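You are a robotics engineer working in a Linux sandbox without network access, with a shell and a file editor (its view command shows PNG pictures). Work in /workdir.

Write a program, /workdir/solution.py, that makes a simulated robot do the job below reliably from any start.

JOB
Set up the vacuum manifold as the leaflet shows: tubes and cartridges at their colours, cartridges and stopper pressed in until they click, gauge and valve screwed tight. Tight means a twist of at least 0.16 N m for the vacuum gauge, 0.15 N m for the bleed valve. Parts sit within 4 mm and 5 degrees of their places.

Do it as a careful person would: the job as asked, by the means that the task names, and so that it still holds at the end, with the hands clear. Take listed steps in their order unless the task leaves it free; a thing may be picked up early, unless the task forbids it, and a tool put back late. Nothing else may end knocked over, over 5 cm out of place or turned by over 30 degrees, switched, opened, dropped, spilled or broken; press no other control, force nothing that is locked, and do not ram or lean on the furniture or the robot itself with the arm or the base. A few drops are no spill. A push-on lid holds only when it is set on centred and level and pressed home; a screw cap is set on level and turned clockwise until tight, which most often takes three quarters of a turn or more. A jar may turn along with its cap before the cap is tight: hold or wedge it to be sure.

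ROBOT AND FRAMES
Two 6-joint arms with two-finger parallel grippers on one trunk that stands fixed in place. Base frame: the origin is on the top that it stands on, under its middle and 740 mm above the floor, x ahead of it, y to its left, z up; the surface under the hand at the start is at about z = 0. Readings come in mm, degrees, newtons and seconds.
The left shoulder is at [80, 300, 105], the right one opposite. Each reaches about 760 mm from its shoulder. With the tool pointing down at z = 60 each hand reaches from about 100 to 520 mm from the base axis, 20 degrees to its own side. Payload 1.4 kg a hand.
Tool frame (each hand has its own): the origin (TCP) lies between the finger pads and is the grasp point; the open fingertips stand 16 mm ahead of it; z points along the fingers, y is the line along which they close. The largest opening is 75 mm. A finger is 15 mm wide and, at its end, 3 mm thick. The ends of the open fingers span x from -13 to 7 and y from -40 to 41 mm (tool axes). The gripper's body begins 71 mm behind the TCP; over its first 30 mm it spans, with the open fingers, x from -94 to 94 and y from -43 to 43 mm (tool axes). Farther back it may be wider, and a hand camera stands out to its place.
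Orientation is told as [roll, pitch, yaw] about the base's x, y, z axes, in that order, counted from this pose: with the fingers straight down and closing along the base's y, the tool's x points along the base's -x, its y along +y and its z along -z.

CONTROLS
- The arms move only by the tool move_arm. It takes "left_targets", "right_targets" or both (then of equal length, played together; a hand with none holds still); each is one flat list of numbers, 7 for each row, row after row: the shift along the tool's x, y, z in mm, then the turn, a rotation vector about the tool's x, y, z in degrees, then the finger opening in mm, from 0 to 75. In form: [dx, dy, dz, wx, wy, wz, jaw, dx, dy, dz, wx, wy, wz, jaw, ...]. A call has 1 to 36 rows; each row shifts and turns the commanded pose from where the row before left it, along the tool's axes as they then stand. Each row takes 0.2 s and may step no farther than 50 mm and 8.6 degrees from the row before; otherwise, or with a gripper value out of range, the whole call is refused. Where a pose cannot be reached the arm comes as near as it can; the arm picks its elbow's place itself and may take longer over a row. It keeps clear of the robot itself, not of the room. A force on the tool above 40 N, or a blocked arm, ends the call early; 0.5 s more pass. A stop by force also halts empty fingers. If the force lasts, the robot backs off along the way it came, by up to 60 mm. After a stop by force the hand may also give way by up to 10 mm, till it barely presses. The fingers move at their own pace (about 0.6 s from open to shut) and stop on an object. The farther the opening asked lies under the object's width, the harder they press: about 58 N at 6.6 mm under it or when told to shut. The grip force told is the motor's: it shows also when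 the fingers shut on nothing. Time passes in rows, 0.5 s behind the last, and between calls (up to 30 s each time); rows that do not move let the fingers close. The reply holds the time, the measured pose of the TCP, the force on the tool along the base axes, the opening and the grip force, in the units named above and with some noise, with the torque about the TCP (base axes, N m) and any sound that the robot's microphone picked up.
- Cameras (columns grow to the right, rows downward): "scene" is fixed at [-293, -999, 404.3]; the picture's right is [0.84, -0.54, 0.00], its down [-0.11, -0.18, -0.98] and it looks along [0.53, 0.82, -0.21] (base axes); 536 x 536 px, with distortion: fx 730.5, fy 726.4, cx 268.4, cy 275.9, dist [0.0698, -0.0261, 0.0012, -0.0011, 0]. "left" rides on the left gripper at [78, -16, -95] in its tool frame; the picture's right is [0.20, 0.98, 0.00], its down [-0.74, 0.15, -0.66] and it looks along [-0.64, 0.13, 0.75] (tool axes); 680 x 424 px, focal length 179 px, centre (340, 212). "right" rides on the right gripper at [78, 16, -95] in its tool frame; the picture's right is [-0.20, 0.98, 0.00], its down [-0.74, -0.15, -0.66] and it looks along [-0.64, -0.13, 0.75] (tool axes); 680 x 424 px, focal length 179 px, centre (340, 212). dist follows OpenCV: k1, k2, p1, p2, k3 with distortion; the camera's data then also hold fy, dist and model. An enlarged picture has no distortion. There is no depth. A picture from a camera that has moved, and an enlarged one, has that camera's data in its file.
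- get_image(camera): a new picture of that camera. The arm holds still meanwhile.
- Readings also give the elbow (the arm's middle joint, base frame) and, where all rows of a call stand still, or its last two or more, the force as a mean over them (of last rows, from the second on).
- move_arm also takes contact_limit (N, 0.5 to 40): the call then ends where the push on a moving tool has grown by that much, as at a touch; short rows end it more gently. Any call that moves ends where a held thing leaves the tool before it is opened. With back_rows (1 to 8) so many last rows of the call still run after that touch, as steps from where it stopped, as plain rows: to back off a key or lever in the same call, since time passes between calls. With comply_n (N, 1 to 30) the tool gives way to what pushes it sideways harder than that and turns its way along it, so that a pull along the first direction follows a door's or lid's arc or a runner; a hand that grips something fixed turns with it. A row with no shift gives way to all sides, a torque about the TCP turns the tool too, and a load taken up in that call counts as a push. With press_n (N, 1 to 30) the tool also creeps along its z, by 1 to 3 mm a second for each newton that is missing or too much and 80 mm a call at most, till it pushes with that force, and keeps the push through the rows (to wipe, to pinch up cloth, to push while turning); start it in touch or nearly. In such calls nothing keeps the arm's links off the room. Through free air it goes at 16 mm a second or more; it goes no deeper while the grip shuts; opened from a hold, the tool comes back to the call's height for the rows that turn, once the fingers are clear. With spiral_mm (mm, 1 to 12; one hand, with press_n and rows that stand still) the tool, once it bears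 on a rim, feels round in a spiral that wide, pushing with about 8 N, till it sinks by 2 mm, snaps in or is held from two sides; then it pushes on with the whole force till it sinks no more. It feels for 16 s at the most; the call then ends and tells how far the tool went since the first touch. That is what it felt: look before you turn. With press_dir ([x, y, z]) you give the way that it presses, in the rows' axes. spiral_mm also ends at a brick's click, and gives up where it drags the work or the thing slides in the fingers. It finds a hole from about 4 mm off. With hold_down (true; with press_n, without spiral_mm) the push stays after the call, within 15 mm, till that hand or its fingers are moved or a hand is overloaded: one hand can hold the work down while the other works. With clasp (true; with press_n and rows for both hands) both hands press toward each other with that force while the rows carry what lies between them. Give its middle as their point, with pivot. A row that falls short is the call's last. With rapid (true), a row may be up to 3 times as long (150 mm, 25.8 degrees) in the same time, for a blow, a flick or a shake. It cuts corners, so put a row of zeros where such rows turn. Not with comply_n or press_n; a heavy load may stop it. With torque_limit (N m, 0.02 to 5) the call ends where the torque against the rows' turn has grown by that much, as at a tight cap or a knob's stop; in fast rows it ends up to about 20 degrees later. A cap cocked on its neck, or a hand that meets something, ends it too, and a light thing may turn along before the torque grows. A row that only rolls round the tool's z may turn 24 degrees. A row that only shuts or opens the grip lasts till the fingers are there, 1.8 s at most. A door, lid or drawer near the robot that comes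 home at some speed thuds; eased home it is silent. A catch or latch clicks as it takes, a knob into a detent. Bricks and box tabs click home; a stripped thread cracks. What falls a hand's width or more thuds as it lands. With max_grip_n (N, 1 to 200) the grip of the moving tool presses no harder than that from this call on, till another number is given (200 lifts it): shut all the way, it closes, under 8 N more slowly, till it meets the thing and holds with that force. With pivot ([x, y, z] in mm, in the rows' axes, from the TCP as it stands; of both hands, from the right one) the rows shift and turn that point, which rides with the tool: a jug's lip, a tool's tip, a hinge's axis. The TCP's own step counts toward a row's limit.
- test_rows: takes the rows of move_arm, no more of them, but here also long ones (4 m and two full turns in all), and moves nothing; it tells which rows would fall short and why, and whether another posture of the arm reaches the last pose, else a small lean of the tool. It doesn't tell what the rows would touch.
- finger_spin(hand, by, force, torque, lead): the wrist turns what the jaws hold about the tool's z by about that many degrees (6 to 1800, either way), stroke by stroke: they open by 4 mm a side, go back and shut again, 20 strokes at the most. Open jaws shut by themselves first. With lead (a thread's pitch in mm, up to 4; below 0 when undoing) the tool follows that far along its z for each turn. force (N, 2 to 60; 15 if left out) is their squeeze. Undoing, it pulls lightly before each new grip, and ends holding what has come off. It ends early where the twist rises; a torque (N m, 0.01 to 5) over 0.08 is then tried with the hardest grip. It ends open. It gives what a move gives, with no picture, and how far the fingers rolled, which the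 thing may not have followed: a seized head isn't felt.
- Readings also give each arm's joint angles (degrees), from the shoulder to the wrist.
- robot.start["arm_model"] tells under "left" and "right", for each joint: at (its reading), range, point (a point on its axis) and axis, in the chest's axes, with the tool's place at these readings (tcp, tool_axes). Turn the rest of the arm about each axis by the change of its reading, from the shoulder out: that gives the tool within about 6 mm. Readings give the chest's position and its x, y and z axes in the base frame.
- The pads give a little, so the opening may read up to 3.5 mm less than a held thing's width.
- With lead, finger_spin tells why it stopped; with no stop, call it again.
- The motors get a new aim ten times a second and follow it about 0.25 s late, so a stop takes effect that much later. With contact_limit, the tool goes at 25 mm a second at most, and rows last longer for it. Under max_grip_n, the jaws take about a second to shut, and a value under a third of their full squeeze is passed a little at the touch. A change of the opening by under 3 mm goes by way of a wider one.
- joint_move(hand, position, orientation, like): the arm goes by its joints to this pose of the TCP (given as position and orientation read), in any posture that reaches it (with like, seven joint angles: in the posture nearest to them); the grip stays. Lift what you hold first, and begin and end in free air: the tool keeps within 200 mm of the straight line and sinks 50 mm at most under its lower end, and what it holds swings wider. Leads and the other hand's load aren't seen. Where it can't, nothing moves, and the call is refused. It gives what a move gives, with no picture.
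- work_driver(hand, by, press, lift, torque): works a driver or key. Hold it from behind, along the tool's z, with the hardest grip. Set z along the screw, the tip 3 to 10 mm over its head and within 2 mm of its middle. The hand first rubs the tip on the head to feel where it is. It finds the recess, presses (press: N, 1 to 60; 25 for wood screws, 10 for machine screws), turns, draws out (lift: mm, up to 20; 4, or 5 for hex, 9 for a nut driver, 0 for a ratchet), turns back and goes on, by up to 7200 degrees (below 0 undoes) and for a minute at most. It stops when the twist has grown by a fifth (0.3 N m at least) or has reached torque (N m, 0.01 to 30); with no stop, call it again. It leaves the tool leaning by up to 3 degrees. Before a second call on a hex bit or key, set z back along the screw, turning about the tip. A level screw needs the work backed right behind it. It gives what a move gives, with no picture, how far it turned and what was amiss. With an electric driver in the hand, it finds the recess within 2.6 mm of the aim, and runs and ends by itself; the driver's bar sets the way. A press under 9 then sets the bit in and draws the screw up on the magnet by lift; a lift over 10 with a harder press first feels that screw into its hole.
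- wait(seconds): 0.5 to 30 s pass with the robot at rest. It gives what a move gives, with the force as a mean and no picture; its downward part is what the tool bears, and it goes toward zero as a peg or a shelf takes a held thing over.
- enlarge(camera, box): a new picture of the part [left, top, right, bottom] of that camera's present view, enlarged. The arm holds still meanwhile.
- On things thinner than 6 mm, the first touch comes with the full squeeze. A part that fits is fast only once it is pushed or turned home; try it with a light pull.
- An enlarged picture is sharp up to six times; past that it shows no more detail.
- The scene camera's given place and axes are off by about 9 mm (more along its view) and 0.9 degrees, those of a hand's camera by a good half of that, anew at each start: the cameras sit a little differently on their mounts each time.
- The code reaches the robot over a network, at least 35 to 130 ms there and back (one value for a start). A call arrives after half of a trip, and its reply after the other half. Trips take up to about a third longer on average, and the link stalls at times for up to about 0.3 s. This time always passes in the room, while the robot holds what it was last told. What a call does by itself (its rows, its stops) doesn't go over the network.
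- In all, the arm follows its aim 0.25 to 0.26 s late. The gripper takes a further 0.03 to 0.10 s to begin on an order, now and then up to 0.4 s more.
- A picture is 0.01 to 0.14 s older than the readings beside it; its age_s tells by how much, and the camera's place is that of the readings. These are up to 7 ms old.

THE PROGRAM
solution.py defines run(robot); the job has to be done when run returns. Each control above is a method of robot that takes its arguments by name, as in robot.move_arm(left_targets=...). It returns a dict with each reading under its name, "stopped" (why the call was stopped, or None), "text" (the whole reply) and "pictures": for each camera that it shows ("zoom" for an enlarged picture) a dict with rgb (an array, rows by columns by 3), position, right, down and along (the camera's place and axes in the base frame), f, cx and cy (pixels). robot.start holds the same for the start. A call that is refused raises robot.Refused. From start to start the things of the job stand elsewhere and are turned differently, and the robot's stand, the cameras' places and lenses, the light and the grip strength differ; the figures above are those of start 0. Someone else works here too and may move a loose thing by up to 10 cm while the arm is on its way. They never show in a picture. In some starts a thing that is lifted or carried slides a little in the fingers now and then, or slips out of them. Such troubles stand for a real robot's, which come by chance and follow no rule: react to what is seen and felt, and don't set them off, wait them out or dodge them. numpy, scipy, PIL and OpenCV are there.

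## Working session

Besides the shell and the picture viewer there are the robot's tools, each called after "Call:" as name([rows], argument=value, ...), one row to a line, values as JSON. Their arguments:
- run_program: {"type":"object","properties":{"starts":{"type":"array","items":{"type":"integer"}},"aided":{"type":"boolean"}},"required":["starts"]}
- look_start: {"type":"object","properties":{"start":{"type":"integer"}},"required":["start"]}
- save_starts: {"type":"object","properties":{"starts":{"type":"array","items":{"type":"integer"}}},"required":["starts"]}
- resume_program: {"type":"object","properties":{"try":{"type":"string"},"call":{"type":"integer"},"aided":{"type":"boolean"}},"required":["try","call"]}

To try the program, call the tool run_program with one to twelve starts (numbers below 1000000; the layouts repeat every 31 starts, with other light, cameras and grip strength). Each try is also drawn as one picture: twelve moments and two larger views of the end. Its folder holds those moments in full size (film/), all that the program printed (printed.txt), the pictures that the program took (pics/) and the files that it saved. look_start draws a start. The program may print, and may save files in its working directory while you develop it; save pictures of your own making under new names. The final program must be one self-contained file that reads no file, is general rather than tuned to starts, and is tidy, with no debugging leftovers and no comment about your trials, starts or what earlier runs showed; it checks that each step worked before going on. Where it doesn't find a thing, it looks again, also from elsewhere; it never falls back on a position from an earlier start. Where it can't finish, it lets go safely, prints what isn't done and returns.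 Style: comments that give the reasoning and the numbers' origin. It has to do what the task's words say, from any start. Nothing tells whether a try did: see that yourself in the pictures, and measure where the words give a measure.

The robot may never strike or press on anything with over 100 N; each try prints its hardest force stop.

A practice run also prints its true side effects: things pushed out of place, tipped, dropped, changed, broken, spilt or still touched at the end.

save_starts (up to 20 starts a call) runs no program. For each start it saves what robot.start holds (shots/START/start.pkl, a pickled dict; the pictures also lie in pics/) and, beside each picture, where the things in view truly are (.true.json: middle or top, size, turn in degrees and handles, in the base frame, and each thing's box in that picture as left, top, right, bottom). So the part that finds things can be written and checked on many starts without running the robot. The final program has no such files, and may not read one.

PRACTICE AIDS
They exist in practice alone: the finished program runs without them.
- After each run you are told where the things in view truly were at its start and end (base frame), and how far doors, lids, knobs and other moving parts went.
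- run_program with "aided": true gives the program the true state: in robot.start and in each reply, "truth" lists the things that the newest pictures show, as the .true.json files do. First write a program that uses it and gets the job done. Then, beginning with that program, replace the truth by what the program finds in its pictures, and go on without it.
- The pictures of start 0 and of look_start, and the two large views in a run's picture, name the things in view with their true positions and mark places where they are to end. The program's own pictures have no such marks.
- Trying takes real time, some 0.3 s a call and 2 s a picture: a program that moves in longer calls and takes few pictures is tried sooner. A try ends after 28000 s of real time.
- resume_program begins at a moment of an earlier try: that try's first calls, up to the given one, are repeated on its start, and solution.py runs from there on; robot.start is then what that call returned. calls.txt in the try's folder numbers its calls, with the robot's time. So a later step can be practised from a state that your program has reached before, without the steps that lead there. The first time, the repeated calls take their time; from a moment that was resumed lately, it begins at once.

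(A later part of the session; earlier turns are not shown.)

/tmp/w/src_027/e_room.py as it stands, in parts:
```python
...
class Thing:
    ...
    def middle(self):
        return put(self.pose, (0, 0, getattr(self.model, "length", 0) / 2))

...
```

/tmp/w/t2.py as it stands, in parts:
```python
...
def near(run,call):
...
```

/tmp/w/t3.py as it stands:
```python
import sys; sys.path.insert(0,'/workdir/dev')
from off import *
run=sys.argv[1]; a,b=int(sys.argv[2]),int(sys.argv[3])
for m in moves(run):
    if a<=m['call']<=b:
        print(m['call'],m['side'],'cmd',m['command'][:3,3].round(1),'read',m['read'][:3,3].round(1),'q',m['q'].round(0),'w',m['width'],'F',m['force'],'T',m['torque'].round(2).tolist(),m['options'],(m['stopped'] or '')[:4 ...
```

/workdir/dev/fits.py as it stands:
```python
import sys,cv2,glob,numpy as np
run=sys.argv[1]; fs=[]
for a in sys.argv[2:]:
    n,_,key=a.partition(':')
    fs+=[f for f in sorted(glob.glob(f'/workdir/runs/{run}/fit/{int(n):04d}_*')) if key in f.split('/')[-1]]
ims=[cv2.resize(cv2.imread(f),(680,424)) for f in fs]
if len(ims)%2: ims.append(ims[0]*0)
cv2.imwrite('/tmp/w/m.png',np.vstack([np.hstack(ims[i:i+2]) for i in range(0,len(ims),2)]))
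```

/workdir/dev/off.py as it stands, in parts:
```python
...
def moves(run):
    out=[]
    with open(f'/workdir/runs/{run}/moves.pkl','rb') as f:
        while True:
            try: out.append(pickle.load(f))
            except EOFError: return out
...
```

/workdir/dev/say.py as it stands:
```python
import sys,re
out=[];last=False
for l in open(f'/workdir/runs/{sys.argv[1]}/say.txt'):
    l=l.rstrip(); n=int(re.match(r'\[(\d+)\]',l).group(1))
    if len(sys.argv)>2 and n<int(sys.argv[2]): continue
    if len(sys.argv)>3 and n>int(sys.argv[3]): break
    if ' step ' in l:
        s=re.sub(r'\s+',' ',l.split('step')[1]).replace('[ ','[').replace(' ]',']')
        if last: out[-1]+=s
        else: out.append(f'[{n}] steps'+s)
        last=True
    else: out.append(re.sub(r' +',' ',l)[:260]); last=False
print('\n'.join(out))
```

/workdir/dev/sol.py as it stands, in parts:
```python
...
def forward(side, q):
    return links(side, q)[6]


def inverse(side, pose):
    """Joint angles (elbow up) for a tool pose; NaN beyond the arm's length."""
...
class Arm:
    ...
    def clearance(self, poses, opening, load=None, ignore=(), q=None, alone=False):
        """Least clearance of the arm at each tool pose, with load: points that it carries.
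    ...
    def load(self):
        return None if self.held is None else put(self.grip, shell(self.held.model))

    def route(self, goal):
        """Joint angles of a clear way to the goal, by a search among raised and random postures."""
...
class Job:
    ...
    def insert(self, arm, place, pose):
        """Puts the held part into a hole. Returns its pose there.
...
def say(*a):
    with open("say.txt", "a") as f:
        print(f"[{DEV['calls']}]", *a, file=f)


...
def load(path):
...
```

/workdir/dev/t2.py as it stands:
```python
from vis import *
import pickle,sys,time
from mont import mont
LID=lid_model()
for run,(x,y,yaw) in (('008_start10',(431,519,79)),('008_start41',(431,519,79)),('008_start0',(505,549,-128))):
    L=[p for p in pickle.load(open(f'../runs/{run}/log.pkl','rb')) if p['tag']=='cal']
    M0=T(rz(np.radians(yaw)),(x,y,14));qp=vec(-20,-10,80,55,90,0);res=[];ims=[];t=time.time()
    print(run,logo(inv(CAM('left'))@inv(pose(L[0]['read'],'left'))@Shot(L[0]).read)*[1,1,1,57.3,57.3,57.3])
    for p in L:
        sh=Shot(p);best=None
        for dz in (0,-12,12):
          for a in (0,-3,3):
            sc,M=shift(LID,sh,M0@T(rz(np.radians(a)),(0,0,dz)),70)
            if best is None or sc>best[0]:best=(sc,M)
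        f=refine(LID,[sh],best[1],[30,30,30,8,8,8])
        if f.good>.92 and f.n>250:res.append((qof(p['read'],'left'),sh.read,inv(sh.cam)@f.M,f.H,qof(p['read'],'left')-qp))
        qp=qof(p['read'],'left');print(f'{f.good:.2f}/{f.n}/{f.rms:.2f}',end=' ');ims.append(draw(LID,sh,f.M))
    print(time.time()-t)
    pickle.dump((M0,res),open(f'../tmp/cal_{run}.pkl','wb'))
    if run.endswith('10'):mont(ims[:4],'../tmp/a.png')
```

View /workdir/runs/028_start11/film.png

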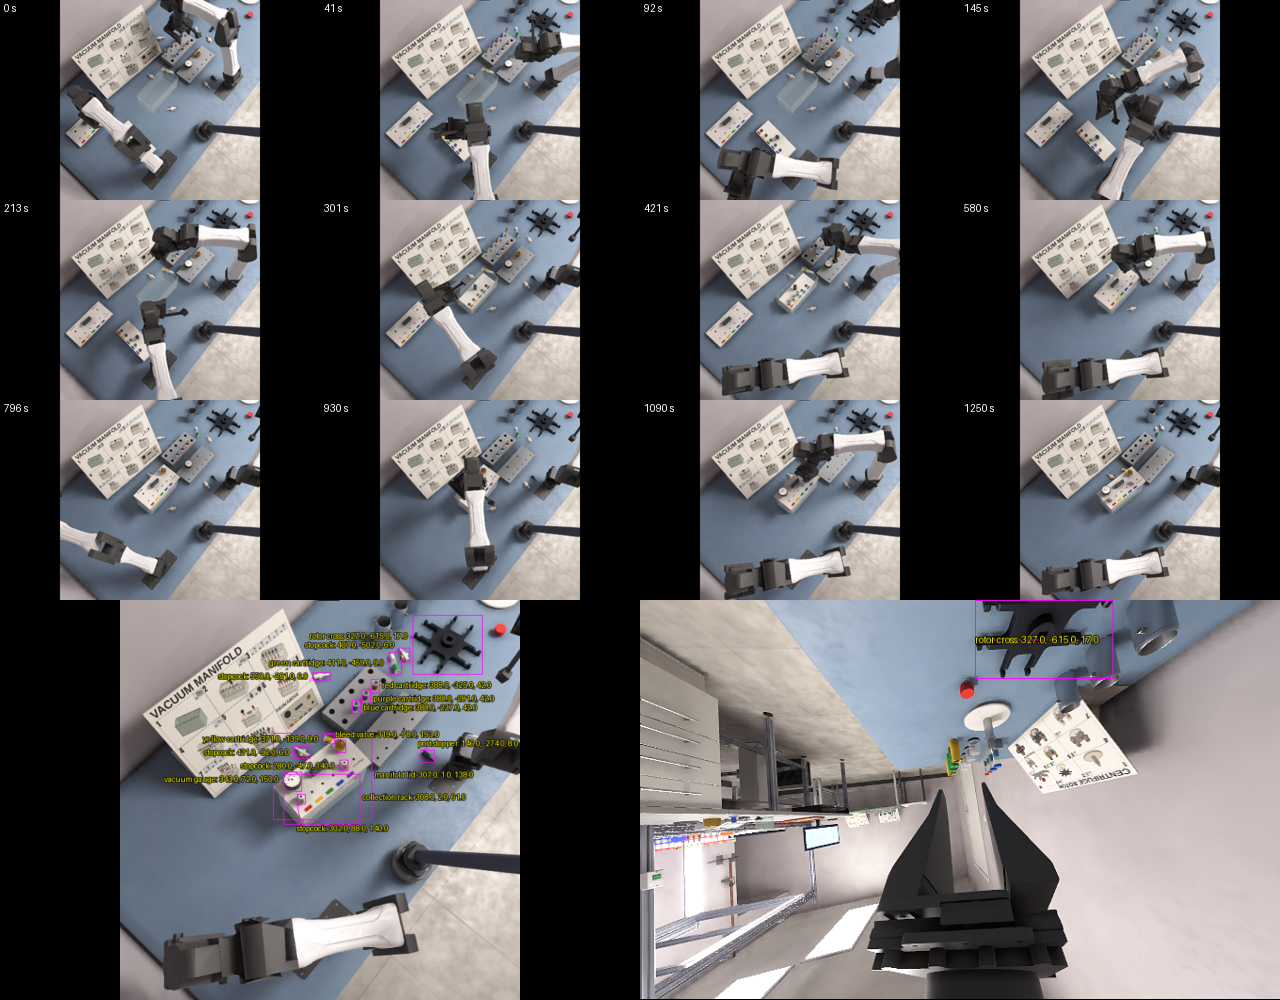

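```bash
cd /workdir; cat > /tmp/w/t7.py <<'E'
import sys,pickle,glob
run=sys.argv[1]; key=sys.argv[2]; last=None
import numpy as np
for f in sorted(glob.glob(f'/workdir/runs/{run}/log/*.pkl')):
    d=pickle.load(open(f,'rb'))
    for t in d['truth'] or []:
        if key in t['name']:
            v=np.r_[t['centre'],t['yaw']]
            if last is None or abs(v-last).max()>0.9: print(f[-8:-4],t['name'],v,t.get('tilt')); last=v
E
python3 /tmp/w/t7.py 028_start11 "manifold lid";python3 /tmp/w/t7.py 028_start11 "chamber"; python3 /tmp/w/t3.py 028_start11 679 686 | cut -c1-220; cat /tmp/w/t2.py; grep -n "gauge" runs/028_start11/say.txt | head -8 | cut -c1-200;  python3 dev/say.py 028_start11 681 700 | cut -c1-200
```

```text
0001 manifold lid [487. 363.  22. -90.] 0
0154 manifold lid [481. 363.  28. -90.] 2
0155 manifold lid [324.  11. 155. -90.] 1
0156 manifold lid [327.  10. 138. -90.] 0
0167 manifold lid [327.  11. 138. -91.] 0
0241 manifold lid [324.  10. 138. -89.] 0
0244 manifold lid [325.  11. 138. -90.] 0
0255 manifold lid [326.  11. 138. -89.] 0
0257 manifold lid [307.   1. 138. -99.] 0
679 -1 cmd [282.7 -31.8 203. ] read [282.3 -32.2 201.2] q [ 55.   4.  85.  70. 112.  53.] w 22.1 F [1.6 1.7 0.1] T [0.01, 0.02, 0.06] {} 
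682 -1 cmd [406.8 -64.3  69. ] read [427.7 -47.6 119.3] q [  22.   18.   94.   50.   42. -113.] w 35.1 F [-0.8 -4.2  2.7] T [0.58, 0.27, 0.44] {} stopped in row 25 (right hand): the forc
683 -1 cmd [406.8 -64.3  69. ] read [428.6 -44.4 120.8] q [  22.   18.   95.   48.   41. -113.] w 39.0 F [ 2.5 -6.3 10.6] T [-0.16, 0.66, 0.45] {} stopped in row 4 (right hand): the force
684 -1 cmd [406.8 -64.3  69. ] read [426.9 -42.6 119. ] q [  22.   19.   94.   49.   40. -115.] w 34.6 F [ 3.5 -9.9 12.4] T [0.21, 0.6, 0.85] {} stopped in row 5 (right hand): the force
685 -1 cmd [427.  -42.9 159. ] read [425.1 -44.1 148.8] q [  22.   19.   86.   59.   42. -114.] w 35.6 F [ 0.1 -0.1  0.2] T [0.05, -0.01, 0.05] {} 
686 -1 cmd [ 169.7 -210.3   57.5] read [ 161.4 -213.    61.2] q [ 20. -10. 133.  70.  82.  32.] w 30.7 F [-0.4 -0.6  1.6] T [0.05, 0.05, 0.0] {} 
import sys; sys.path.insert(0,'/workdir/dev')
from off import *
def near(run,call):
    cs=sorted((int(f.split('/c')[-1][:-4]),f) for f in glob.glob(f'/workdir/runs/{run}/c[0-9]*.pkl'))
    job=load([f for n,f in cs if n<=call][-1])[0]
    m=[m for m in moves(run) if m['call']==call][-1]
    arm=job.arms[m['side']<0]; arm.read,arm.q=m['read'],m['q']
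    pts,r=hand_balls(arm.side,m['width']); W=put(arm.tool,pts)
    fr=links(arm.side,arm.posture); A=np.array([put(fr[k],c) for k,c,_ in ARM_BALLS])
    W=np.vstack([W,A]); r=np.r_[r,[b[2] for b in ARM_BALLS]]; pts=np.vstack([pts,[(k,0,0) for k,_,_ in ARM_BALLS]])
    out=[]
    for t in job.room.things:
        d=bulk_distance(W,r,t.bulk())
        if d.min()<20: out.append((round(d.min(),1),t.name,pts[d.argmin()].round().tolist()))
    print(run,call,m['held'],'F',m['force'],'q',m['q'].round(),sorted(out)[:3])
if __name__=='__main__':
  import re
  for run in sorted(glob.glob('/workdir/runs/027_*')):
    run=run.split('/')[-1]; seen=set()
    L=open(f'/workdir/runs/{run}/say.txt').read().splitlines()
    for i,l in enumerate(L):
        if 'TROUBLE something holds' in l:
            c=int(l[1:l.index(']')]); st=[x for x in L[max(0,i-4):i] if ' step ' in x]
            pl=[x for x in L[:i] if '] plan ' in x or '] twist ' in x][-1]; key=re.sub(r'^\[\d+\] |[\d.]+ hops| first.*| w .*','',pl)
            if key in seen or len(seen)>4: continue
            seen.add(key); print(key,[s.split('step')[1] for s in st[-2:]],end=' ')
            try: near(run,c)
            except Exception as e: print(run,c,repr(e))
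75:[151]   fit 103 ('gauge', None) g0.59 n383 p1.00 [717.5 393.6   5.1]
419:[453] plan gauge 19.8 hops 3 left slant 0 w 0 28.0 first 8.9
420:[456]   fit 169 gauge g0.08 n308 p1.00 [703.2 380.8   5.5]
421:[456] TROUBLE the gauge does not show at its place
422:[458]   fit 170 gauge g0.38 n339 p1.00 [715.6 388.3   3.2]
423:[460]   fit 171 gauge g0.04 n323 p1.00 [700.1 404.5   4.9]
424:[462]   fit 172 ('gauge', None) g0.31 n353 p1.00 [718.1 429.8   2. ]
425:[466]   fit 174 ('gauge', None) g0.57 n382 p1.00 [718.5 399.2   2.7]
[681] lever [2.6 0. ] yaw -91.5
[681] fit 256 stopcock g0.78 n178 p0.57 [304.5 -50.5 113.8]
[681] moved by [-0.2 -0. 0.1] tilt 0.0
[681] left stopcock [-0.1 0.1 0.1]
[681] CHECKPOINT c681
[681] askew 0.3
[681] CHECKPOINT c681
[681] plan stopcock 24.5 hops 2 left slant 0 w 0 32.0 first 17.3
[681] plan stopcock 22.2 hops 2 right slant 0 w 0 36.0 first 15.0
[682] [1109s r ] F [-0.8 -4.2 2.7] T [0.58, 0.27, 0.44] e [20.9 16.7 50.3] [10.4 -6.7 0.7] w 35.1 stops so far: 1, the hardest at 45 N | stopped in row 25 (right hand): the force on the tool passed it
[683] [1110s r ] F [ 2.5 -6.3 10.6] T [-0.16, 0.66, 0.45] e [21.8 19.9 51.8] [11.8 -7.3 0.8] w 39.0 stops so far: 2, the hardest at 46 N | stopped in row 4 (right hand): the force on the tool passed i
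[684] [1112s r ] F [ 3.5 -9.9 12.4] T [0.21, 0.6, 0.85] e [20.1 21.7 50. ] [12.6 -6.9 2.3] w 34.6 stops so far: 3, the hardest at 50 N | stopped in row 5 (right hand): the force on the tool passed its
[684] TROUBLE the right arm was stopped on its way: stopped in row 5 (right hand): the force on the tool passed its limit at 50 N (the readings are from after the stop); the commanded pose is now the 
[685] CHECKPOINT c685
[685] plan stopcock 4.8 hops 1 right slant 75 w 22 31.0 first 1.1
[687] lever [ 3.2 -1.8] yaw 79.5
[687] fit 257 stopcock g0.93 n233 p1.00 [ 117.2 -215.4 7. ]
[687] moved by [-1.8 -2.2 0.4] tilt 0.2
[688] steps [0.9 -0.4 0.1] [1.2 -0.2 -0.] [-0.5 -0.3 -0.1] [-0.4 -0.6 -0.1] [-0.2 -0. -0.4]
[693] closed 21.3 of 22 grip 53.0
[695] fit 258 held stopcock g0.83 n180 p0.00 [ 118. -215.1 19.8]
[695] grip changed [0.2 0. 0.6] [-0.1 0.3 0.2] t 0.83 tip [-0.3 0.2 -0.3]
[697] fit 259 held stopcock g0.88 n181 p0.00 [310.6 83. 145.5]
[697] grip changed [-0.4 -0. 0.4] [-0. -0.5 -0.1] t 0.78 tip [0.8 0.2 0.3]
[698] fit 260 lid g0.98 n189 p0.00 [306.7 -11.7 114.4]
[698] anew lid [-17.4 -11.4 -0.7]
[699] steps [0.2 0.1 -0.9] [-0.2 0.1 1.]
```

```bash
cd /workdir; cat > /tmp/w/t8.py <<'E'
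import sys; sys.path.insert(0,'/workdir/dev'); sys.path.insert(0,'/tmp/w')
from off import *
from t2 import near
near('028_start11',682); near('028_start11',683)
job=load('/workdir/runs/028_start11/c681.pkl')[0]
arm=job.arms[1]; m=[m for m in moves('028_start11') if m['call']==682][0]
arm.read,arm.q=m['command'],inverse(-1,m['command']); goal=arm.posture
m0=[m for m in moves('028_start11') if m['call']==679][0]; arm.read,arm.q=m0['read'],m0['q']; arm.width=22; arm.jaw=36
path=arm.route(goal); print(path.round())
dense=np.vstack([np.linspace(a,b,12) for a,b in zip(path,path[1:])])
P=forward(-1,dense)
for q,p,g in zip(dense,P,arm.clearance(P,36,q=dense)): print(q.round(),p[:3,3].round(),g.round(1))
for t in job.room.things: print(t.name,t.middle.round(),t.seat and t.seat.name)
E
python3 /tmp/w/t8.py; sed -n 78,199p src/e_room.py
```

```text
def bulk_distance(points, radii, bulk, far=FAR):
    """Distance from each ball to the nearest of the rounded boxes; true up to half of far."""
    out = np.full(len(points), float(far))
    columns = np.ascontiguousarray(points.T)
    lo, hi, pad = columns.min(1), columns.max(1), far / 2 + radii.max()
    for place, half, radius in bulk:
        middle, extent = place[:3, 3], abs(place[:3, :3]) @ half + pad
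        if (middle + extent < lo).any() or (middle - extent > hi).any():
            continue
        near = np.flatnonzero(abs(columns[1] - middle[1]) < extent[1])
        near = near[(abs(columns[0, near] - middle[0]) < extent[0]) & (abs(columns[2, near] - middle[2]) < extent[2])]
        x, y, z = (abs((points[near] - middle) @ place[:3, :3]) - half + (radius, radius, 0)).T
        flat = np.hypot(np.maximum(x, 0), np.maximum(y, 0)) + np.minimum(np.maximum(x, y), 0) - radius
        gap = np.hypot(np.maximum(flat, 0), np.maximum(z, 0)) + np.minimum(np.maximum(flat, z), 0)
        out[near] = np.minimum(out[near], gap - radii[near])
    return out


def silhouette(shot, pieces, grow):
    """Mask of where convex pieces (corners in the base frame) appear in a picture."""
    mask = np.zeros(shot.rgb.shape[:2], "u1")
    for piece in pieces:
        local = put(inv(shot.cam), piece)
        front, behind = local[local[:, 2] > 15], local[local[:, 2] <= 15]
        if len(front):
            t = (front[:, None, 2:] - 15) / (front[:, None, 2:] - behind[:, 2:])
            cut = (front[:, None] + t * (behind - front[:, None])).reshape(-1, 3)
            cv2.fillConvexPoly(mask, cv2.convexHull(np.rint(shot.pixels(np.vstack([front, cut]))).astype("i")), 1)
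    return cv2.dilate(mask, np.ones((2 * grow + 1,) * 2, "u1")) > 0


class Room:
    """The known things, the walls, and a map of whatever else stands on the table."""

    def __init__(self):
        self.things = []
        self.floor = np.zeros(GRID.shape[:2], bool)  # where the bare table has been seen
        self.walls = self.clutter = None
        self.heights = np.zeros(GRID.shape[:2])

    def of_kind(self, kind, colour=None):
        return [t for t in self.things if t.kind == kind and colour in (None, t.colour)]

    def one(self, kind):
        return next(iter(self.of_kind(kind)), None)

    def vacant(self, pose, but=None):
        """Whether no small thing has its tip in the hole at that pose."""
        return all(t is but or not hasattr(t.model, "length") or norm(t.pose[:3, 3] - pose[:3, 3]) > 12 for t in self.things)

    def chart(self, shots):
        """Carves the map: a place is free if the table is seen through it from anywhere.

        It is taken if it shows something unknown in every picture that has it in view.
        """
        cells = GRID.reshape(-1, 2)
        votes = np.zeros((3, len(LEVELS), len(cells)), "u1")
        known = [put(t.pose, p) for t in self.things if t.kind != "tank" for p in t.model.pieces]
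        for shot in shots:
            shot.known = shot.known | silhouette(shot, known, int(2 + shot.f / 90))  # they may be gone by now
            state = np.where(shot.robot | shot.known, 0,
                             np.where(shot.mask("bare"), 1, 3 - shot.mask("table"))).astype("u1")
            back = inv(shot.cam).astype("f")
            flat = cells.astype("f") @ back[:3, :2].T + back[:3, 3]
            for k, z in enumerate(LEVELS):
                local = flat + z * back[:3, 2]
                uv = shot.pixels(local)
                seen = np.flatnonzero(shot.inside(uv) & (local[:, 2] > 20) & (local[:, 2] < 750)
                                      & (norm(local, axis=1) < 3.5 * (shot.cam[2, 3] - z)))
                votes[:, k, seen] += shot.sample(state, uv[seen]) == vec(1, 2, 3)[:, None]
            shot.cache.clear()
        free, uneven, foreign = votes.reshape((3, -1) + GRID.shape[:2])
        taken = uneven + foreign
        self.floor = ndimage.binary_opening((free[0] > 0) & (free[0] >= taken[0]), iterations=2)
        # The walls lie beyond the table; behind its front edge, where the robot stands, is open air.
        home = [(-450, -440), (-450, 440), (430, -440), (430, 440)]
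        self.walls = hull(np.vstack([cv2.convexHull(GRID[self.floor].astype("f"))[:, 0], home]))
        solid = (free == 0) & (taken > 0)
        solid[0] = (taken[0] > free[0]) & (GRID[..., 0] > 130)
        # Of a shiny cup only the mouth differs from the table: what is under such a place counts as taken.
        patches = ndimage.label(ndimage.binary_opening(((free + uneven == 0) & (foreign > 1))[6], np.ones((3, 3))))[0]
        mouths = (np.bincount(patches.ravel()) < 90)[patches]
        solid[:7] |= ndimage.binary_dilation(mouths, iterations=2) & ndimage.binary_dilation(solid[0], iterations=4)
        solid[4:] |= (free[4:] == 0) & solid[3]
        # What is seen from one side only seems to reach up to the camera; near the arms that would pen them in.
        solid[8:] &= (taken[8:] > 3) | (GRID[..., 0] > 480)
        self.heights = np.r_[0, LEVELS[1:], 400][np.cumprod(solid, 0).sum(0)]
        self.heights = ndimage.grey_opening(self.heights, 2)
        self.fill_clutter()

    def fill_clutter(self):
        """Distance to the clutter from each voxel. What is low and next to a known thing is only its shadow."""
        points = np.c_[GRID.reshape(-1, 2), np.full(GRID[..., 0].size, 6.0)]
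        for thing in self.things:
            gap = bulk_distance(points, np.zeros(len(points)), thing.bulk(), 80).reshape(self.heights.shape)
            reach, low = (20, 25) if hasattr(thing.model, "length") else (32, 170)
            self.heights[(gap < 9) | ((gap < reach) & (self.heights < low))] = 0
        empty = np.arange(CELL / 2, 400, CELL) > self.heights[..., None]
        self.clutter = np.minimum(np.stack([ndimage.distance_transform_edt(e) * CELL if not e.all() else e * 99.0
                                            for e in np.moveaxis(empty, 2, 0)], 2), 99).astype("f")
        for k in range(1, self.clutter.shape[2]):
            self.clutter[..., k] = np.minimum(self.clutter[..., k], self.clutter[..., k - 1] + 0.8 * CELL)

    def open_at(self, point):
        """Whether a point is over the table and not inside tall clutter."""
        cell = np.clip(np.rint((point[:2] - GRID[0, 0]) / CELL).astype(int), 0, vec(*GRID.shape[:2]).astype(int) - 1)
        return (self.walls[:, :2] @ point[:2] + self.walls[:, 2]).max() < 0 and self.heights[tuple(cell)] < 100

    def distance(self, points, radii, ignore=(), extra=(), table=True):
        """Clearance of each ball. The fingers may come close to the flat table, so it counts as 7 mm farther."""
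        bulk = [b for t in self.things if t not in ignore for b in t.bulk()] + list(extra)
        out = np.minimum(bulk_distance(points, radii, bulk), points[:, 2] - radii + 7 if table else FAR)
        if self.walls is not None:
            index = np.rint((points - (*GRID[0, 0], CELL / 2)) / CELL).astype(int)
            gap = self.clutter[tuple(np.clip(index, 0, np.array(self.clutter.shape) - 1).T)] - CELL / 2
            out = np.minimum(out, gap - radii)
            outer = np.flatnonzero((abs(points[:, 1]) > 350) | (points[:, 0] > 350))
            gap = -(points[outer, :2] @ self.walls[:, :2].T + self.walls[:, 2]).max(1)
            out[outer] = np.minimum(out[outer], gap - radii[outer])
        return outTraceback (most recent call last):
  File "/tmp/w/t8.py", line 3, in <module>
    from t2 import near
  File "/workdir/dev/t2.py", line 6, in <module>
    L=[p for p in pickle.load(open(f'../runs/{run}/log.pkl','rb')) if p['tag']=='cal']
                              ~~~~^^^^^^^^^^^^^^^^^^^^^^^^^^^^^^^
FileNotFoundError: [Errno 2] No such file or directory: '../runs/008_start10/log.pkl'
```

```bash
cd /workdir; cp /tmp/w/t2.py dev/near.py; sed -i 's/from t2 import near/from near import near/' /tmp/w/t8.py; python3 /tmp/w/t8.py | cut -c1-200; grep -n "def lid_model" -A28 src/c_parts.py; grep -n "def valve_model" -A14 src/c_parts.py
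```

```text
028_start11 682 None F [-0.8 -4.2  2.7] q [  22.   18.   94.   50.   42. -113.] [(np.float64(-5.4), 'valve', [-75.0, 37.0, -38.0]), (np.float64(2.2), 'lid', [-42.0, 29.0, -22.0]), (np.float64(11.0), '
028_start11 683 None F [ 2.5 -6.3 10.6] q [  22.   18.   95.   48.   41. -113.] [(np.float64(-6.5), 'valve', [-75.0, 38.0, -38.0]), (np.float64(1.9), 'lid', [-42.0, 30.0, -22.0]), (np.float64(10.1), '
[[  55.    4.   85.   72.  115.   52.]
 [  48.    2.   81.   68.  102.   14.]
 [  45.    3.   88.   71.   95.   -1.]
 [  30.  -12.   93.   75.   69.  -68.]
 [  26.    9.   93.   55.   37.  -89.]
 [  22.   22.   96.   56.   52. -114.]]
[ 55.   4.  85.  72. 115.  52.] [284. -52. 194.] 23.0
[ 54.   4.  85.  72. 114.  48.] [285. -52. 197.] 23.9
[ 53.   4.  85.  72. 112.  45.] [287. -53. 200.] 25.2
[ 53.   4.  84.  71. 111.  41.] [289. -54. 203.] 26.7
[ 52.   3.  84.  71. 110.  38.] [291. -55. 206.] 28.6
[ 51.   3.  83.  71. 109.  35.] [293. -56. 209.] 30.6
[ 51.   3.  83.  70. 108.  31.] [295. -57. 212.] 33.0
[ 50.   3.  82.  70. 107.  28.] [297. -58. 215.] 34.7
[ 50.   3.  82.  69. 105.  25.] [300. -59. 219.] 34.8
[ 49.   2.  82.  69. 104.  21.] [302. -60. 222.] 35.6
[ 48.   2.  81.  69. 103.  18.] [305. -61. 226.] 36.7
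[ 48.   2.  81.  68. 102.  14.] [308. -62. 229.] 37.8
[ 48.   2.  81.  68. 102.  14.] [308. -62. 229.] 37.8
[ 47.   2.  81.  69. 101.  13.] [307. -65. 224.] 34.5
[ 47.   2.  82.  69. 101.  12.] [305. -67. 219.] 31.2
[ 47.   2.  83.  69. 100.  10.] [304. -70. 215.] 28.0
[47.  2. 84. 69. 99.  9.] [303. -73. 210.] 25.7
[46.  3. 84. 70. 99.  7.] [301. -76. 205.] 24.6
[46.  3. 85. 70. 98.  6.] [300. -79. 201.] 23.2
[46.  3. 86. 70. 97.  5.] [298. -82. 196.] 20.3
[45.  3. 86. 71. 97.  3.] [296. -85. 192.] 18.3
[45.  3. 87. 71. 96.  2.] [295. -88. 188.] 18.4
[45.  3. 88. 71. 96.  0.] [293. -91. 184.] 20.4
[45.  3. 88. 71. 95. -1.] [291. -94. 180.] 21.8
[45.  3. 88. 71. 95. -1.] [291. -94. 180.] 21.8
[43.  2. 89. 72. 93. -7.] [ 291. -101.  184.] 30.1
[ 42.   0.  89.  72.  90. -13.] [ 291. -107.  188.] 36.3
[ 41.  -1.  90.  72.  88. -19.] [ 292. -113.  193.] 40.0
[ 39.  -2.  90.  73.  86. -25.] [ 292. -118.  197.] 40.0
[ 38.  -4.  91.  73.  83. -31.] [ 292. -123.  201.] 40.0
[ 37.  -5.  91.  73.  81. -37.] [ 292. -127.  205.] 40.0
[ 35.  -6.  92.  74.  78. -43.] [ 292. -131.  210.] 40.0
[ 34.  -8.  92.  74.  76. -50.] [ 292. -134.  214.] 40.0
[ 33.  -9.  93.  74.  74. -56.] [ 292. -137.  219.] 40.0
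[ 31. -11.  93.  75.  71. -62.] [ 292. -139.  224.] 40.0
[ 30. -12.  93.  75.  69. -68.] [ 292. -141.  229.] 40.0
[ 30. -12.  93.  75.  69. -68.] [ 292. -141.  229.] 40.0
[ 30. -10.  93.  73.  66. -70.] [ 299. -129.  224.] 40.0
[ 29.  -8.  93.  72.  63. -72.] [ 307. -118.  219.] 40.0
[ 29.  -6.  93.  70.  60. -74.] [ 314. -107.  215.] 28.2
[ 29.  -4.  93.  68.  57. -76.] [321. -96. 210.] 17.3
[ 28.  -2.  93.  66.  54. -78.] [328. -86. 205.] 11.5
[ 28.  -0.  93.  64.  52. -80.] [334. -75. 200.] 12.9
[ 28.   2.  93.  63.  49. -81.] [341. -66. 195.] 14.0
[ 27.   3.  93.  61.  46. -83.] [347. -56. 191.] 8.2
[ 27.   5.  93.  59.  43. -85.] [354. -47. 186.] 4.7
[ 27.   7.  93.  57.  40. -87.] [359. -39. 181.] 3.1
[ 26.   9.  93.  55.  37. -89.] [365. -31. 177.] -0.7
[ 26.   9.  93.  55.  37. -89.] [365. -31. 177.] -0.7
[ 26.  10.  94.  55.  38. -92.] [371. -34. 166.] -0.1
[ 26.  12.  94.  56.  40. -94.] [376. -38. 155.] -1.7
[ 25.  13.  94.  56.  41. -96.] [380. -43. 144.] -5.5
[ 25.  14.  94.  56.  43. -98.] [385. -47. 134.] -8.5
[  24.   15.   95.   56.   44. -101.] [389. -52. 123.] -7.0
[  24.   16.   95.   56.   45. -103.] [392. -57. 113.] -5.3
[  24.   17.   95.   56.   47. -105.] [396. -62. 102.] -5.3
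[  23.   18.   96.   56.   48. -107.] [399. -67.  92.] -5.6
[  23.   19.   96.   56.   49. -109.] [401. -72.  81.] -8.9
[  23.   20.   96.   56.   51. -112.] [403. -77.  71.] -9.6
[  22.   22.   96.   56.   52. -114.] [405. -83.  61.] -13.4
rack [327.  -1.   7.] tank
block [ 267. -279.    1.] None
stand [ 401. -295.    1.] None
lid [324.  -0. 115.] tank
tank [326.  -1.   0.] None
red tube [310.  85.  61.] rack
yellow tube [309.  51.  61.] rack
green tube [309.  17.  61.] rack
blue tube [308. -17.  61.] rack
purple tube [307. -51.  60.] rack
red cartridge [ 375. -339.   42.] stand
blue cartridge [ 378. -251.   42.] stand
purple cartridge [ 377. -295.   42.] stand
valve [346. -77. 152.] lid
stopcock [304. -51. 138.] lid
stopcock [428. -66.   7.] None
green cartridge [ 395. -472.    9.] None
yellow cartridge [ 366. -151.    9.] None
stopcock [ 143. -218.    7.] None
stopcock [ 308. -475.    7.] None
stopcock [ 539. -300.    6.] None
stopper [ 136. -277.    7.] None
gauge [350.  75. 149.] lid
37:def lid_model():
38-    m = Model(3.0)
39-    m.box((-114, -54, LID_LIP), (114, 54, LID_TOP))
40-    m.box((-25.3, 8.5, LID_TOP), (25.3, 21.5, 43), edges=False)
41-    m.gap = 1.6
42-    for x, y, radius in [(x, PORT_Y, 3.3) for x in PORTS] + [(*THREADS["gauge"], 5.25), (*THREADS["valve"], 4.2)]:
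43-        m.ring(slide(x, y, 0), LID_TOP, radius)
44-    m.gap = 2.2
45-    m.marks = [((x, -45.1, LID_TOP), colour) for x, colour in zip(PORTS, COLOURS)]
46-    for x in PORTS[:5]:
47-        m.rectangle(x, -45.1, LID_TOP, 21.5, 9.3)
48-    return m
49-
50-
51-def tank_model():
52-    """Of the clear tank only the outer contour shows reliably, and that faintly. Its corners are round."""
53-    m = Model(3.0, faint=1.0)
54-    for z in (0, TANK_TOP):
55-        m.rectangle(0, 0, z, 222, 102, trim=10)
56-    for x, y in itertools.product((-104, 104), (-44, 44)):
57-        m.cone(0, TANK_TOP, 7, rims=(0, 0), place=slide(x, y, 0), opaque=False)
58-    m.contour, m.bulk = [hull(np.vstack(m.pieces))], []
59-    for s in (1, -1):
60-        m.box((-111, s * 47.5 - 3.5, 0), (111, s * 47.5 + 3.5, TANK_TOP), edges=False, opaque=False)
61-        m.box((s * 107.5 - 3.5, -51, 0), (s * 107.5 + 3.5, 51, TANK_TOP), edges=False, opaque=False)
62-    return m
63-
64-
65-def block_model():
145:def valve_model():
146-    m = Model(1.0, layer="brass")
147-    m.cone(0, 1.8, 3.0, 3.9, rims=(1, 0))
148-    m.cone(1.8, 10, 3.9, rims=(0, 0))
149-    m.cone(10, 24, 7.0, rims=(1, 0), paint="yellow")
150-    m.cone(24, 41, 12.8, paint="yellow")
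151-    m.cone(41, 54, 4.2, rims=(0, 0), paint="yellow")
152-    m.cone(54, 60, 4.5, 3.5, rims=(0, 1))
153-    m.spots(corners((-7, -7, 41), (7, 7, 41)), Z, "yellow", 3)
154-    return slim(m, 60, [(12.9, 90, 0)], ("yellow", 32, 800), (0.008, 0.015))
155-
156-
157-def gauge_model():
158-    m = Model(1.0)
159-    m.cone(0, 1, 3.8, 4.8, rims=(1, 0))
```

```bash
cd /workdir; python3 dev/say.py 028_start15 464 520 | cut -c1-170 | grep -v "fit .* held"; python3 dev/say.py 028_start15 585 610 | cut -c1-170| grep -v "fit .* held"; python3 dev/say.py 028_start11 400 425 | cut -c1-170| grep -v "fit .* held"
```

```text
[464] fit 221 lid g1.00 n468 p0.00 [278.5 557.4 114.4]
[464] tie left lid [ 1.9 -0.1 -1. ] 2.8
[464] CHECKPOINT lid
[464] plan gauge 0.8 hops 1 left slant 30.0 w 42 51.0 first 0.4
[466] fit 222 block g0.83 n366 p0.00 [224.8 278.2 1.1]
[466] residual 2.6
[467] fit 223 gauge g0.93 n283 p1.00 [249.1 323.1 14.7]
[467] moved by [-0.3 -0.9 0.3] tilt 1.0
[468] steps [0.3 -1.4 0.] [1. -0.4 0.1] [-0.5 -0.5 -0.2] [-0.1 -0.3 0.5] [-0.2 0.7 0.]
[473] closed 40.6 of 42 grip 52.9
[475] grip changed [ 0.3 0.2 -0.1] [ 0.2 0.1 -0.3] t 0.94 tip [-0.4 0.2 -0. ]
[477] grip changed [ 0.2 0.1 -0.7] [-0.1 -1.1 0.1] t 1.0 tip [0.2 0.3 0.5]
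[478] fit 226 lid g0.97 n234 p0.00 [277.7 558.3 115. ]
[478] residual 1.6
[479] steps [0.6 -1.1 -2.] [-0.6 -1.5 1.1]
[481] grip changed [-0.1 0.1 0.2] [ 0.1 0.6 -0.1] t 1.0 tip [-0.2 -0. -0.1]
[481] fit 227 aim lid g0.96 n76 p0.00 [277.6 558.4 114.8]
[481] aim changed [-0.2 0.4 -0.2]
[482] steps [-0.3 -0.1 -1.7] [-0.7 -0. 1.2] [-1.2 0.3 0.8] [-0.3 0.6 3.1] [-0.2 0.7 6.7]
[487] wiggled [4.8 4.7 5.3]
[487] BLOCKED
[489] steps [0. -2.8 -1.6] [0.5 -0.8 0.6]
[491] grip changed [ 0.1 0.2 -0.1] [-0. 0.5 0.1] t 0.94 tip [-0.5 0.1 0.1]
[491] fit 228 aim lid g0.96 n76 p0.00 [277.7 558.5 114.9]
[491] aim changed [ 0. 0.5 -0.1]
[492] steps [-0.5 -0.7 1.5] [-0.5 -0. -0.8] [-0.2 0.1 0.8] [0.1 0.3 3.3] [-0.1 0.5 6.6]
[497] wiggled [4.8 5.3 5.3]
[497] BLOCKED
[499] steps [1.1 -2.3 -2.2] [0.3 -0.4 -0.8]
[501] grip changed [0. 0. 0.2] [ 0. 0.5 -0.1] t 1.0 tip [-0.3 -0.1 -0.2]
[501] fit 229 aim lid g0.92 n75 p0.00 [277.5 558.7 115.2]
[501] aim changed [-0.3 0.8 0.3]
[502] steps [0.5 -1. 1.5] [-0.9 -0.4 -0.2] [-0.5 0.6 1.2] [-0.2 1.1 3.] [-0.1 1.3 6.6]
[507] wiggled [4.2 4.6 5.4]
[507] BLOCKED
[509] steps [1.1 -2.4 -2.1] [-1.1 -1.3 0.5]
[511] grip changed [-0.1 -0. 0.1] [ 0. 0.4 -0.1] t 1.0 tip [-0.1 -0.1 -0.1]
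[511] fit 230 aim lid g0.92 n76 p0.00 [277.5 558.6 115.2]
[511] aim changed [-0.3 0.7 0.3]
[512] steps [-0.4 -0.7 0.4] [0.1 0.4 0.8] [-0.5 1. 0.8] [0.1 1.4 2.8] [0.3 1.3 6.2]
[517] wiggled [5. 5. 5.1]
[517] BLOCKED
[519] steps [0.3 -2.4 -3.2] [-0.9 -0.5 1.1]
[585] grip changed [-0.4 0.2 0.3] [-0. -0.3 0. ] t 1.0 tip [ 0.7 0.3 -0.1]
[587] grip changed [-0.2 -0.1 0.4] [ 0.1 1.6 -0.1] t 1.0 tip [-0.5 -0.3 -0.3]
[588] fit 244 lid g0.89 n564 p0.00 [277.1 558.6 115. ]
[588] residual 2.7
[589] steps [0.3 -2.1 -1.5] [-0.4 -0.3 0.4]
[591] grip changed [-0. 0.2 0. ] [ 0.1 0.9 -0.1] t 1.0 tip [-0.6 -0.1 -0. ]
[591] fit 245 aim lid g0.88 n192 p0.00 [277.3 559.1 114.8]
[591] aim changed [-0.2 0.9 -0.2]
[592] steps [-0.2 0.2 0.3] [-0.4 0.4 -0.1] [0.3 0.4 0.2] [0.6 0.6 2.6] [0.7 0.8 6.2]
[597] wiggled [5.5 2.6 5.1]
[597] BLOCKED
[599] steps [0.5 -1.5 -1.] [0.3 -1.1 -0.]
[601] grip changed [ 0. -0. 0.1] [ 0.1 0.7 -0.1] t 1.0 tip [-0.3 -0.2 -0.1]
[601] fit 246 aim lid g0.91 n193 p0.00 [277.7 558.5 114.9]
[601] aim changed [ 0.2 0.3 -0.2]
[602] steps [-0.4 0. 1.] [-0.1 -0.1 -0.1] [-0.2 0.1 0.3] [-0.3 -0.3 0.4] [-0.1 -0.7 1.5]
[606] arc 80 -40
[608] stroke 120 Tz 0.09 F [ 0.9 -1.1 4.4] [ 4.7 -1.1 2.5] 24.8 32.7
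[610] steps [-0.3 0. -0.]
[401] grip changed [-0.7 -0.1 0.5] [-0.4 0.9 0.5] t 1.0 tip [-0. 0.4 -0.1]
[403] grip changed [-0.6 0.2 0.9] [ 0.1 0.9 -0.2] t 1.0 tip [ 0.5 0.1 -0.5]
[404] fit 164 lid g0.97 n350 p0.00 [326. 0.1 114.7]
[404] residual 2.2
[405] steps [-1.4 -0.4 -1.2] [-1.1 -0.2 0.5]
[407] grip changed [ 0. 0.1 -0.1] [ 0.1 0.8 -0.1] t 1.0 tip [-0.6 0. 0. ]
[407] fit 165 aim lid g0.99 n87 p0.00 [325.8 -0.1 114.9]
[407] aim changed [-0.4 0.6 -0.1]
[408] steps [0.3 -0.1 2.3] [0.3 0.5 -0.8] [0.6 0.3 0.3] [0.8 0.3 2.3] [1.1 0.3 5.8]
[413] wiggled [7.6 2.2 5.3]
[413] BLOCKED
[415] steps [-0.7 -0.7 -0.7] [-0.9 0.2 -0.5]
[417] grip changed [-0.3 0. 0.7] [ 0. 0.1 -0.1] t 1.0 tip [ 0.6 -0. -0.4]
[417] fit 166 aim lid g1.00 n87 p0.00 [327.1 -1.1 115.1]
[417] aim changed [ 0.7 -0.4 0. ]
[418] steps [-0.1 -0.2 0.6] [-0.4 -1.1 0.7] [0.9 0.3 0.2] [0.7 0. 0.1] [1. 0.2 -0.9] [0.8 -0. 1.4]
[423] arc 100 -20
[425] stroke 119 Tz 0.1 F [-5.2 -4.7 -0.2] [-0.9 0.6 1.8] 25.0 32.2
```

```bash
cd /workdir; cat > /tmp/w/t9.py <<'E'
import sys,pickle,glob,numpy as np
run=sys.argv[1]; key=sys.argv[2]
for n in sys.argv[3:]:
    d=pickle.load(open(f'/workdir/runs/{run}/log/{int(n):04d}.pkl','rb'))
    T={t['name']:t for t in d['truth']}
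    g=[t for k,t in T.items() if key in k]; l=T.get('manifold lid')
    if g and l: print(n,g[0]['centre'],g[0]['tilt'],'rel',np.array(g[0]['centre'])-l['centre'],'lid',l['centre'],l['yaw'],'cam-tool',(d['cam'][:3,3]-d['tool'][:3,3]).round())
E
python3 /tmp/w/t9.py 028_start15 gauge 227 228 229 230 231 232 233 234; python3 /tmp/w/t9.py 028_start15 valve 245 246; python3 /tmp/w/t9.py 028_start11 valve 165 166; grep -E "fit 2(27|28|29|30|31|32|33|34) held" runs/028_start15/say.txt; python3 dev/fits.py 028_start15 227 245; grep -n "^THREADS\|^PORTS\|^LID_TOP\|^SOCKET" src/c_parts.py
```

```text
[481]   fit 227 held gauge g0.92 n283 p0.00 [298.  629.9 141.5]
[491]   fit 228 held gauge g0.92 n284 p0.00 [298.6 631.3 141. ]
[501]   fit 229 held gauge g0.91 n284 p0.00 [298.7 632.  139.2]
[511]   fit 230 held gauge g0.94 n284 p0.00 [297.2 631.8 141. ]
[521]   fit 231 held gauge g0.86 n282 p0.00 [297.2 633.4 142.1]
[531]   fit 232 held gauge g0.92 n284 p0.00 [296.  632.9 140.6]
[541]   fit 233 held gauge g0.86 n283 p0.00 [296.4 634.7 141. ]
[551]   fit 234 held gauge g0.91 n283 p0.00 [295.1 635.3 139.5]
6:PORTS = vec(-85, -51, -17, 17, 51, 85)  # x of the lid's ports; the rack's holes lie under the first five
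14:SOCKET = 41.0  # how far a cartridge's tip is above that of the stopcock in which it sits
15:THREADS = {"gauge": (-76, 24), "valve": (76, 24)}  # in the lid
```

View /tmp/w/m.png

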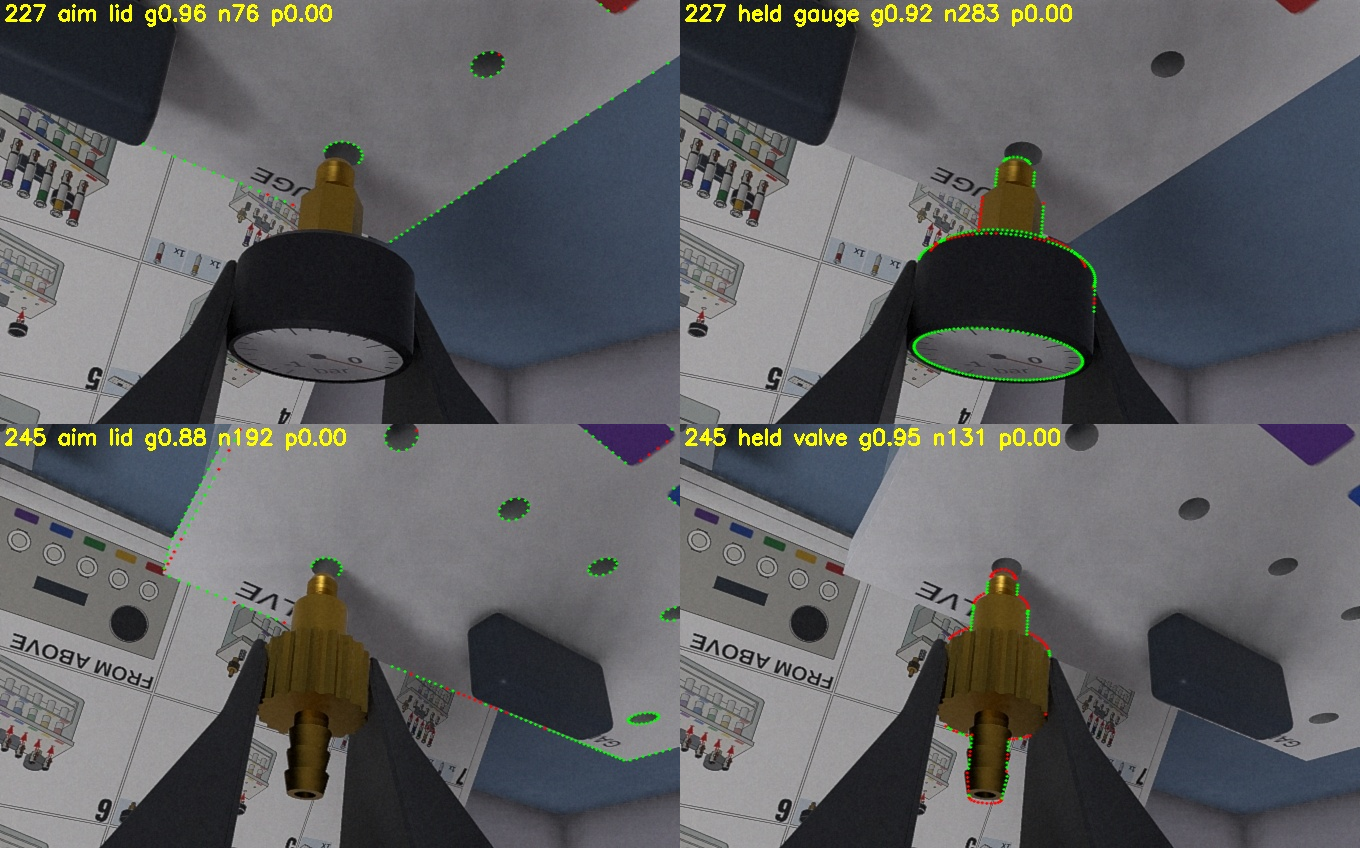

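```bash
cd /workdir; cat > /tmp/w/t9.py <<'E'
import sys,pickle,glob,numpy as np,re
np.set_printoptions(precision=1,suppress=True)
for run in sorted(glob.glob('/workdir/runs/028_*')):
    L=open(run+'/say.txt').read().splitlines()
    for i,l in enumerate(L):
        m=re.search(r'fit (\d+) aim lid g(\S+) n(\d+).*\[(.*)\]',l)
        if not m: continue
        h=[x for x in L[max(0,i-3):i] if f'fit {m[1]} held' in x]
        if not h: continue
        kind=re.search(r'held (.*) g\d',h[0])[1]
        if kind not in sys.argv[1:]: continue
        tip=np.array(re.search(r'\[([^\[]*)\]$',h[0])[1].split(),float); lid=np.array(m[4].split(),float)
        d=pickle.load(open(f'{run}/log/{int(m[1]):04d}.pkl','rb'))
        T=d['truth'] or []
        g=[t for t in T if kind in t['name'] and t['centre'][2]>150]; ll=[t for t in T if 'lid' in t['name']]
        nxt=[x for x in L[i:i+12]]
        blocked=any('wiggled' in x for x in nxt[:10])
        s=d['cam'][:3,3]-tip
        print(run[-7:],m[1],kind,'n',m[3],'believed',tip-lid,'true',(np.array(g[0]['centre'])-ll[0]['centre']) if g and ll else [t['name'] for t in T][:4],'sight',s.round(),'BLOCK'*blocked)
E
python3 /tmp/w/t9.py gauge valve | cut -c1-200
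```

```text
start10 173 valve n 88 believed [ 14.6 -76.8  23.8] true ['collection rack', 'manifold lid', 'red collection tube', 'stopcock'] sight [-120.   19.   63.] 
start10 181 gauge n 235 believed [19.3 79.7 26.1] true ['collection rack', 'manifold lid', 'red collection tube', 'stopcock'] sight [-77.  98.  93.] 
start11 165 valve n 87 believed [ 16.  -76.8  26.2] true ['collection rack', 'manifold lid', 'red collection tube', 'stopcock'] sight [-122.   18.   74.] BLOCK
start11 166 valve n 87 believed [ 15.6 -75.   24.5] true ['collection rack', 'manifold lid', 'red collection tube', 'stopcock'] sight [-123.   19.   75.] 
start11 239 gauge n 368 believed [25.3 80.9 25.9] true ['collection rack', 'manifold lid', 'red collection tube', 'stopcock'] sight [-32. 112.  69.] BLOCK
start11 240 gauge n 366 believed [25.2 80.  27.6] true ['collection rack', 'manifold lid', 'red collection tube', 'stopcock'] sight [-31. 111.  69.] 
start14 166 valve n 99 believed [ 18.2 -76.9  24.5] true ['collection rack', 'manifold lid', 'red collection tube', 'stopcock'] sight [-129.    1.   80.] 
start14 183 gauge n 129 believed [18.8 72.1 26.9] true ['collection rack', 'manifold lid', 'red collection tube', 'stopcock'] sight [-77. -93. 107.] 
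start15 227 gauge n 76 believed [20.4 71.5 26.7] true ['collection rack', 'manifold lid', 'red collection tube', 'stopcock'] sight [-102.  -53.   88.] BLOCK
start15 228 gauge n 76 believed [20.9 72.8 26.1] true ['collection rack', 'manifold lid', 'red collection tube', 'stopcock'] sight [-102.  -54.   87.] BLOCK
start15 229 gauge n 75 believed [21.2 73.3 24. ] true ['collection rack', 'manifold lid', 'red collection tube', 'stopcock'] sight [-101.  -55.   88.] BLOCK
start15 230 gauge n 76 believed [19.7 73.2 25.8] true ['collection rack', 'manifold lid', 'red collection tube', 'stopcock'] sight [-101.  -55.   88.] BLOCK
start15 231 gauge n 79 believed [20.2 74.7 27.3] true ['collection rack', 'manifold lid', 'red collection tube', 'stopcock'] sight [-102.  -55.   87.] BLOCK
start15 232 gauge n 78 believed [18.8 74.2 25.9] true ['collection rack', 'manifold lid', 'red collection tube', 'stopcock'] sight [-101.  -55.   87.] BLOCK
start15 233 gauge n 79 believed [19.2 75.8 26.3] true ['collection rack', 'manifold lid', 'red collection tube', 'stopcock'] sight [-101.  -56.   87.] BLOCK
start15 234 gauge n 79 believed [17.7 76.4 24.3] true ['collection rack', 'manifold lid', 'red collection tube', 'stopcock'] sight [-100.  -56.   88.] BLOCK
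start15 245 valve n 192 believed [ 18.2 -79.7  26.1] true ['collection rack', 'manifold lid', 'red collection tube', 'stopcock'] sight [-96. -52.  93.] BLOCK
start15 246 valve n 193 believed [ 18.6 -79.2  25.3] true ['collection rack', 'manifold lid', 'red collection tube', 'stopcock'] sight [-97. -53.  92.] 
start15 254 gauge n 96 believed [21.  74.8 28.4] true ['collection rack', 'manifold lid', 'red collection tube', 'stopcock'] sight [-121.  -15.   58.] BLOCK
start16 165 gauge n 83 believed [20.1 73.  26.9] true ['collection rack', 'manifold lid', 'red collection tube', 'stopcock'] sight [-116.  -34.   86.] BLOCK
start16 166 gauge n 83 believed [18.6 75.2 25.9] true ['collection rack', 'manifold lid', 'red collection tube', 'stopcock'] sight [-116.  -34.   86.] 
start18 153 gauge n 116 believed [20.3 71.5 24.9] true ['collection rack', 'manifold lid', 'red collection tube', 'stopcock'] sight [-74. -89. 104.] 
start18 161 valve n 99 believed [ 17.6 -77.   25.4] true ['collection rack', 'manifold lid', 'red collection tube', 'stopcock'] sight [-123.    3.   78.] BLOCK
start18 162 valve n 97 believed [ 19.2 -76.3  26.5] true ['collection rack', 'manifold lid', 'red collection tube', 'stopcock'] sight [-123.    2.   78.] 
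_start4 166 gauge n 202 believed [19.3 80.8 27.3] true ['collection rack', 'manifold lid', 'red collection tube', 'stopcock'] sight [-80.  77.  90.] 
_start6 160 gauge n 248 believed [20.1 79.3 26.8] true ['collection rack', 'manifold lid', 'red collection tube', 'stopcock'] sight [-66.  89.  83.] 
_start7 241 gauge n 87 believed [18.7 76.3 26. ] true ['collection rack', 'manifold lid', 'red collection tube', 'stopcock'] sight [-106.   -4.   90.] 
```

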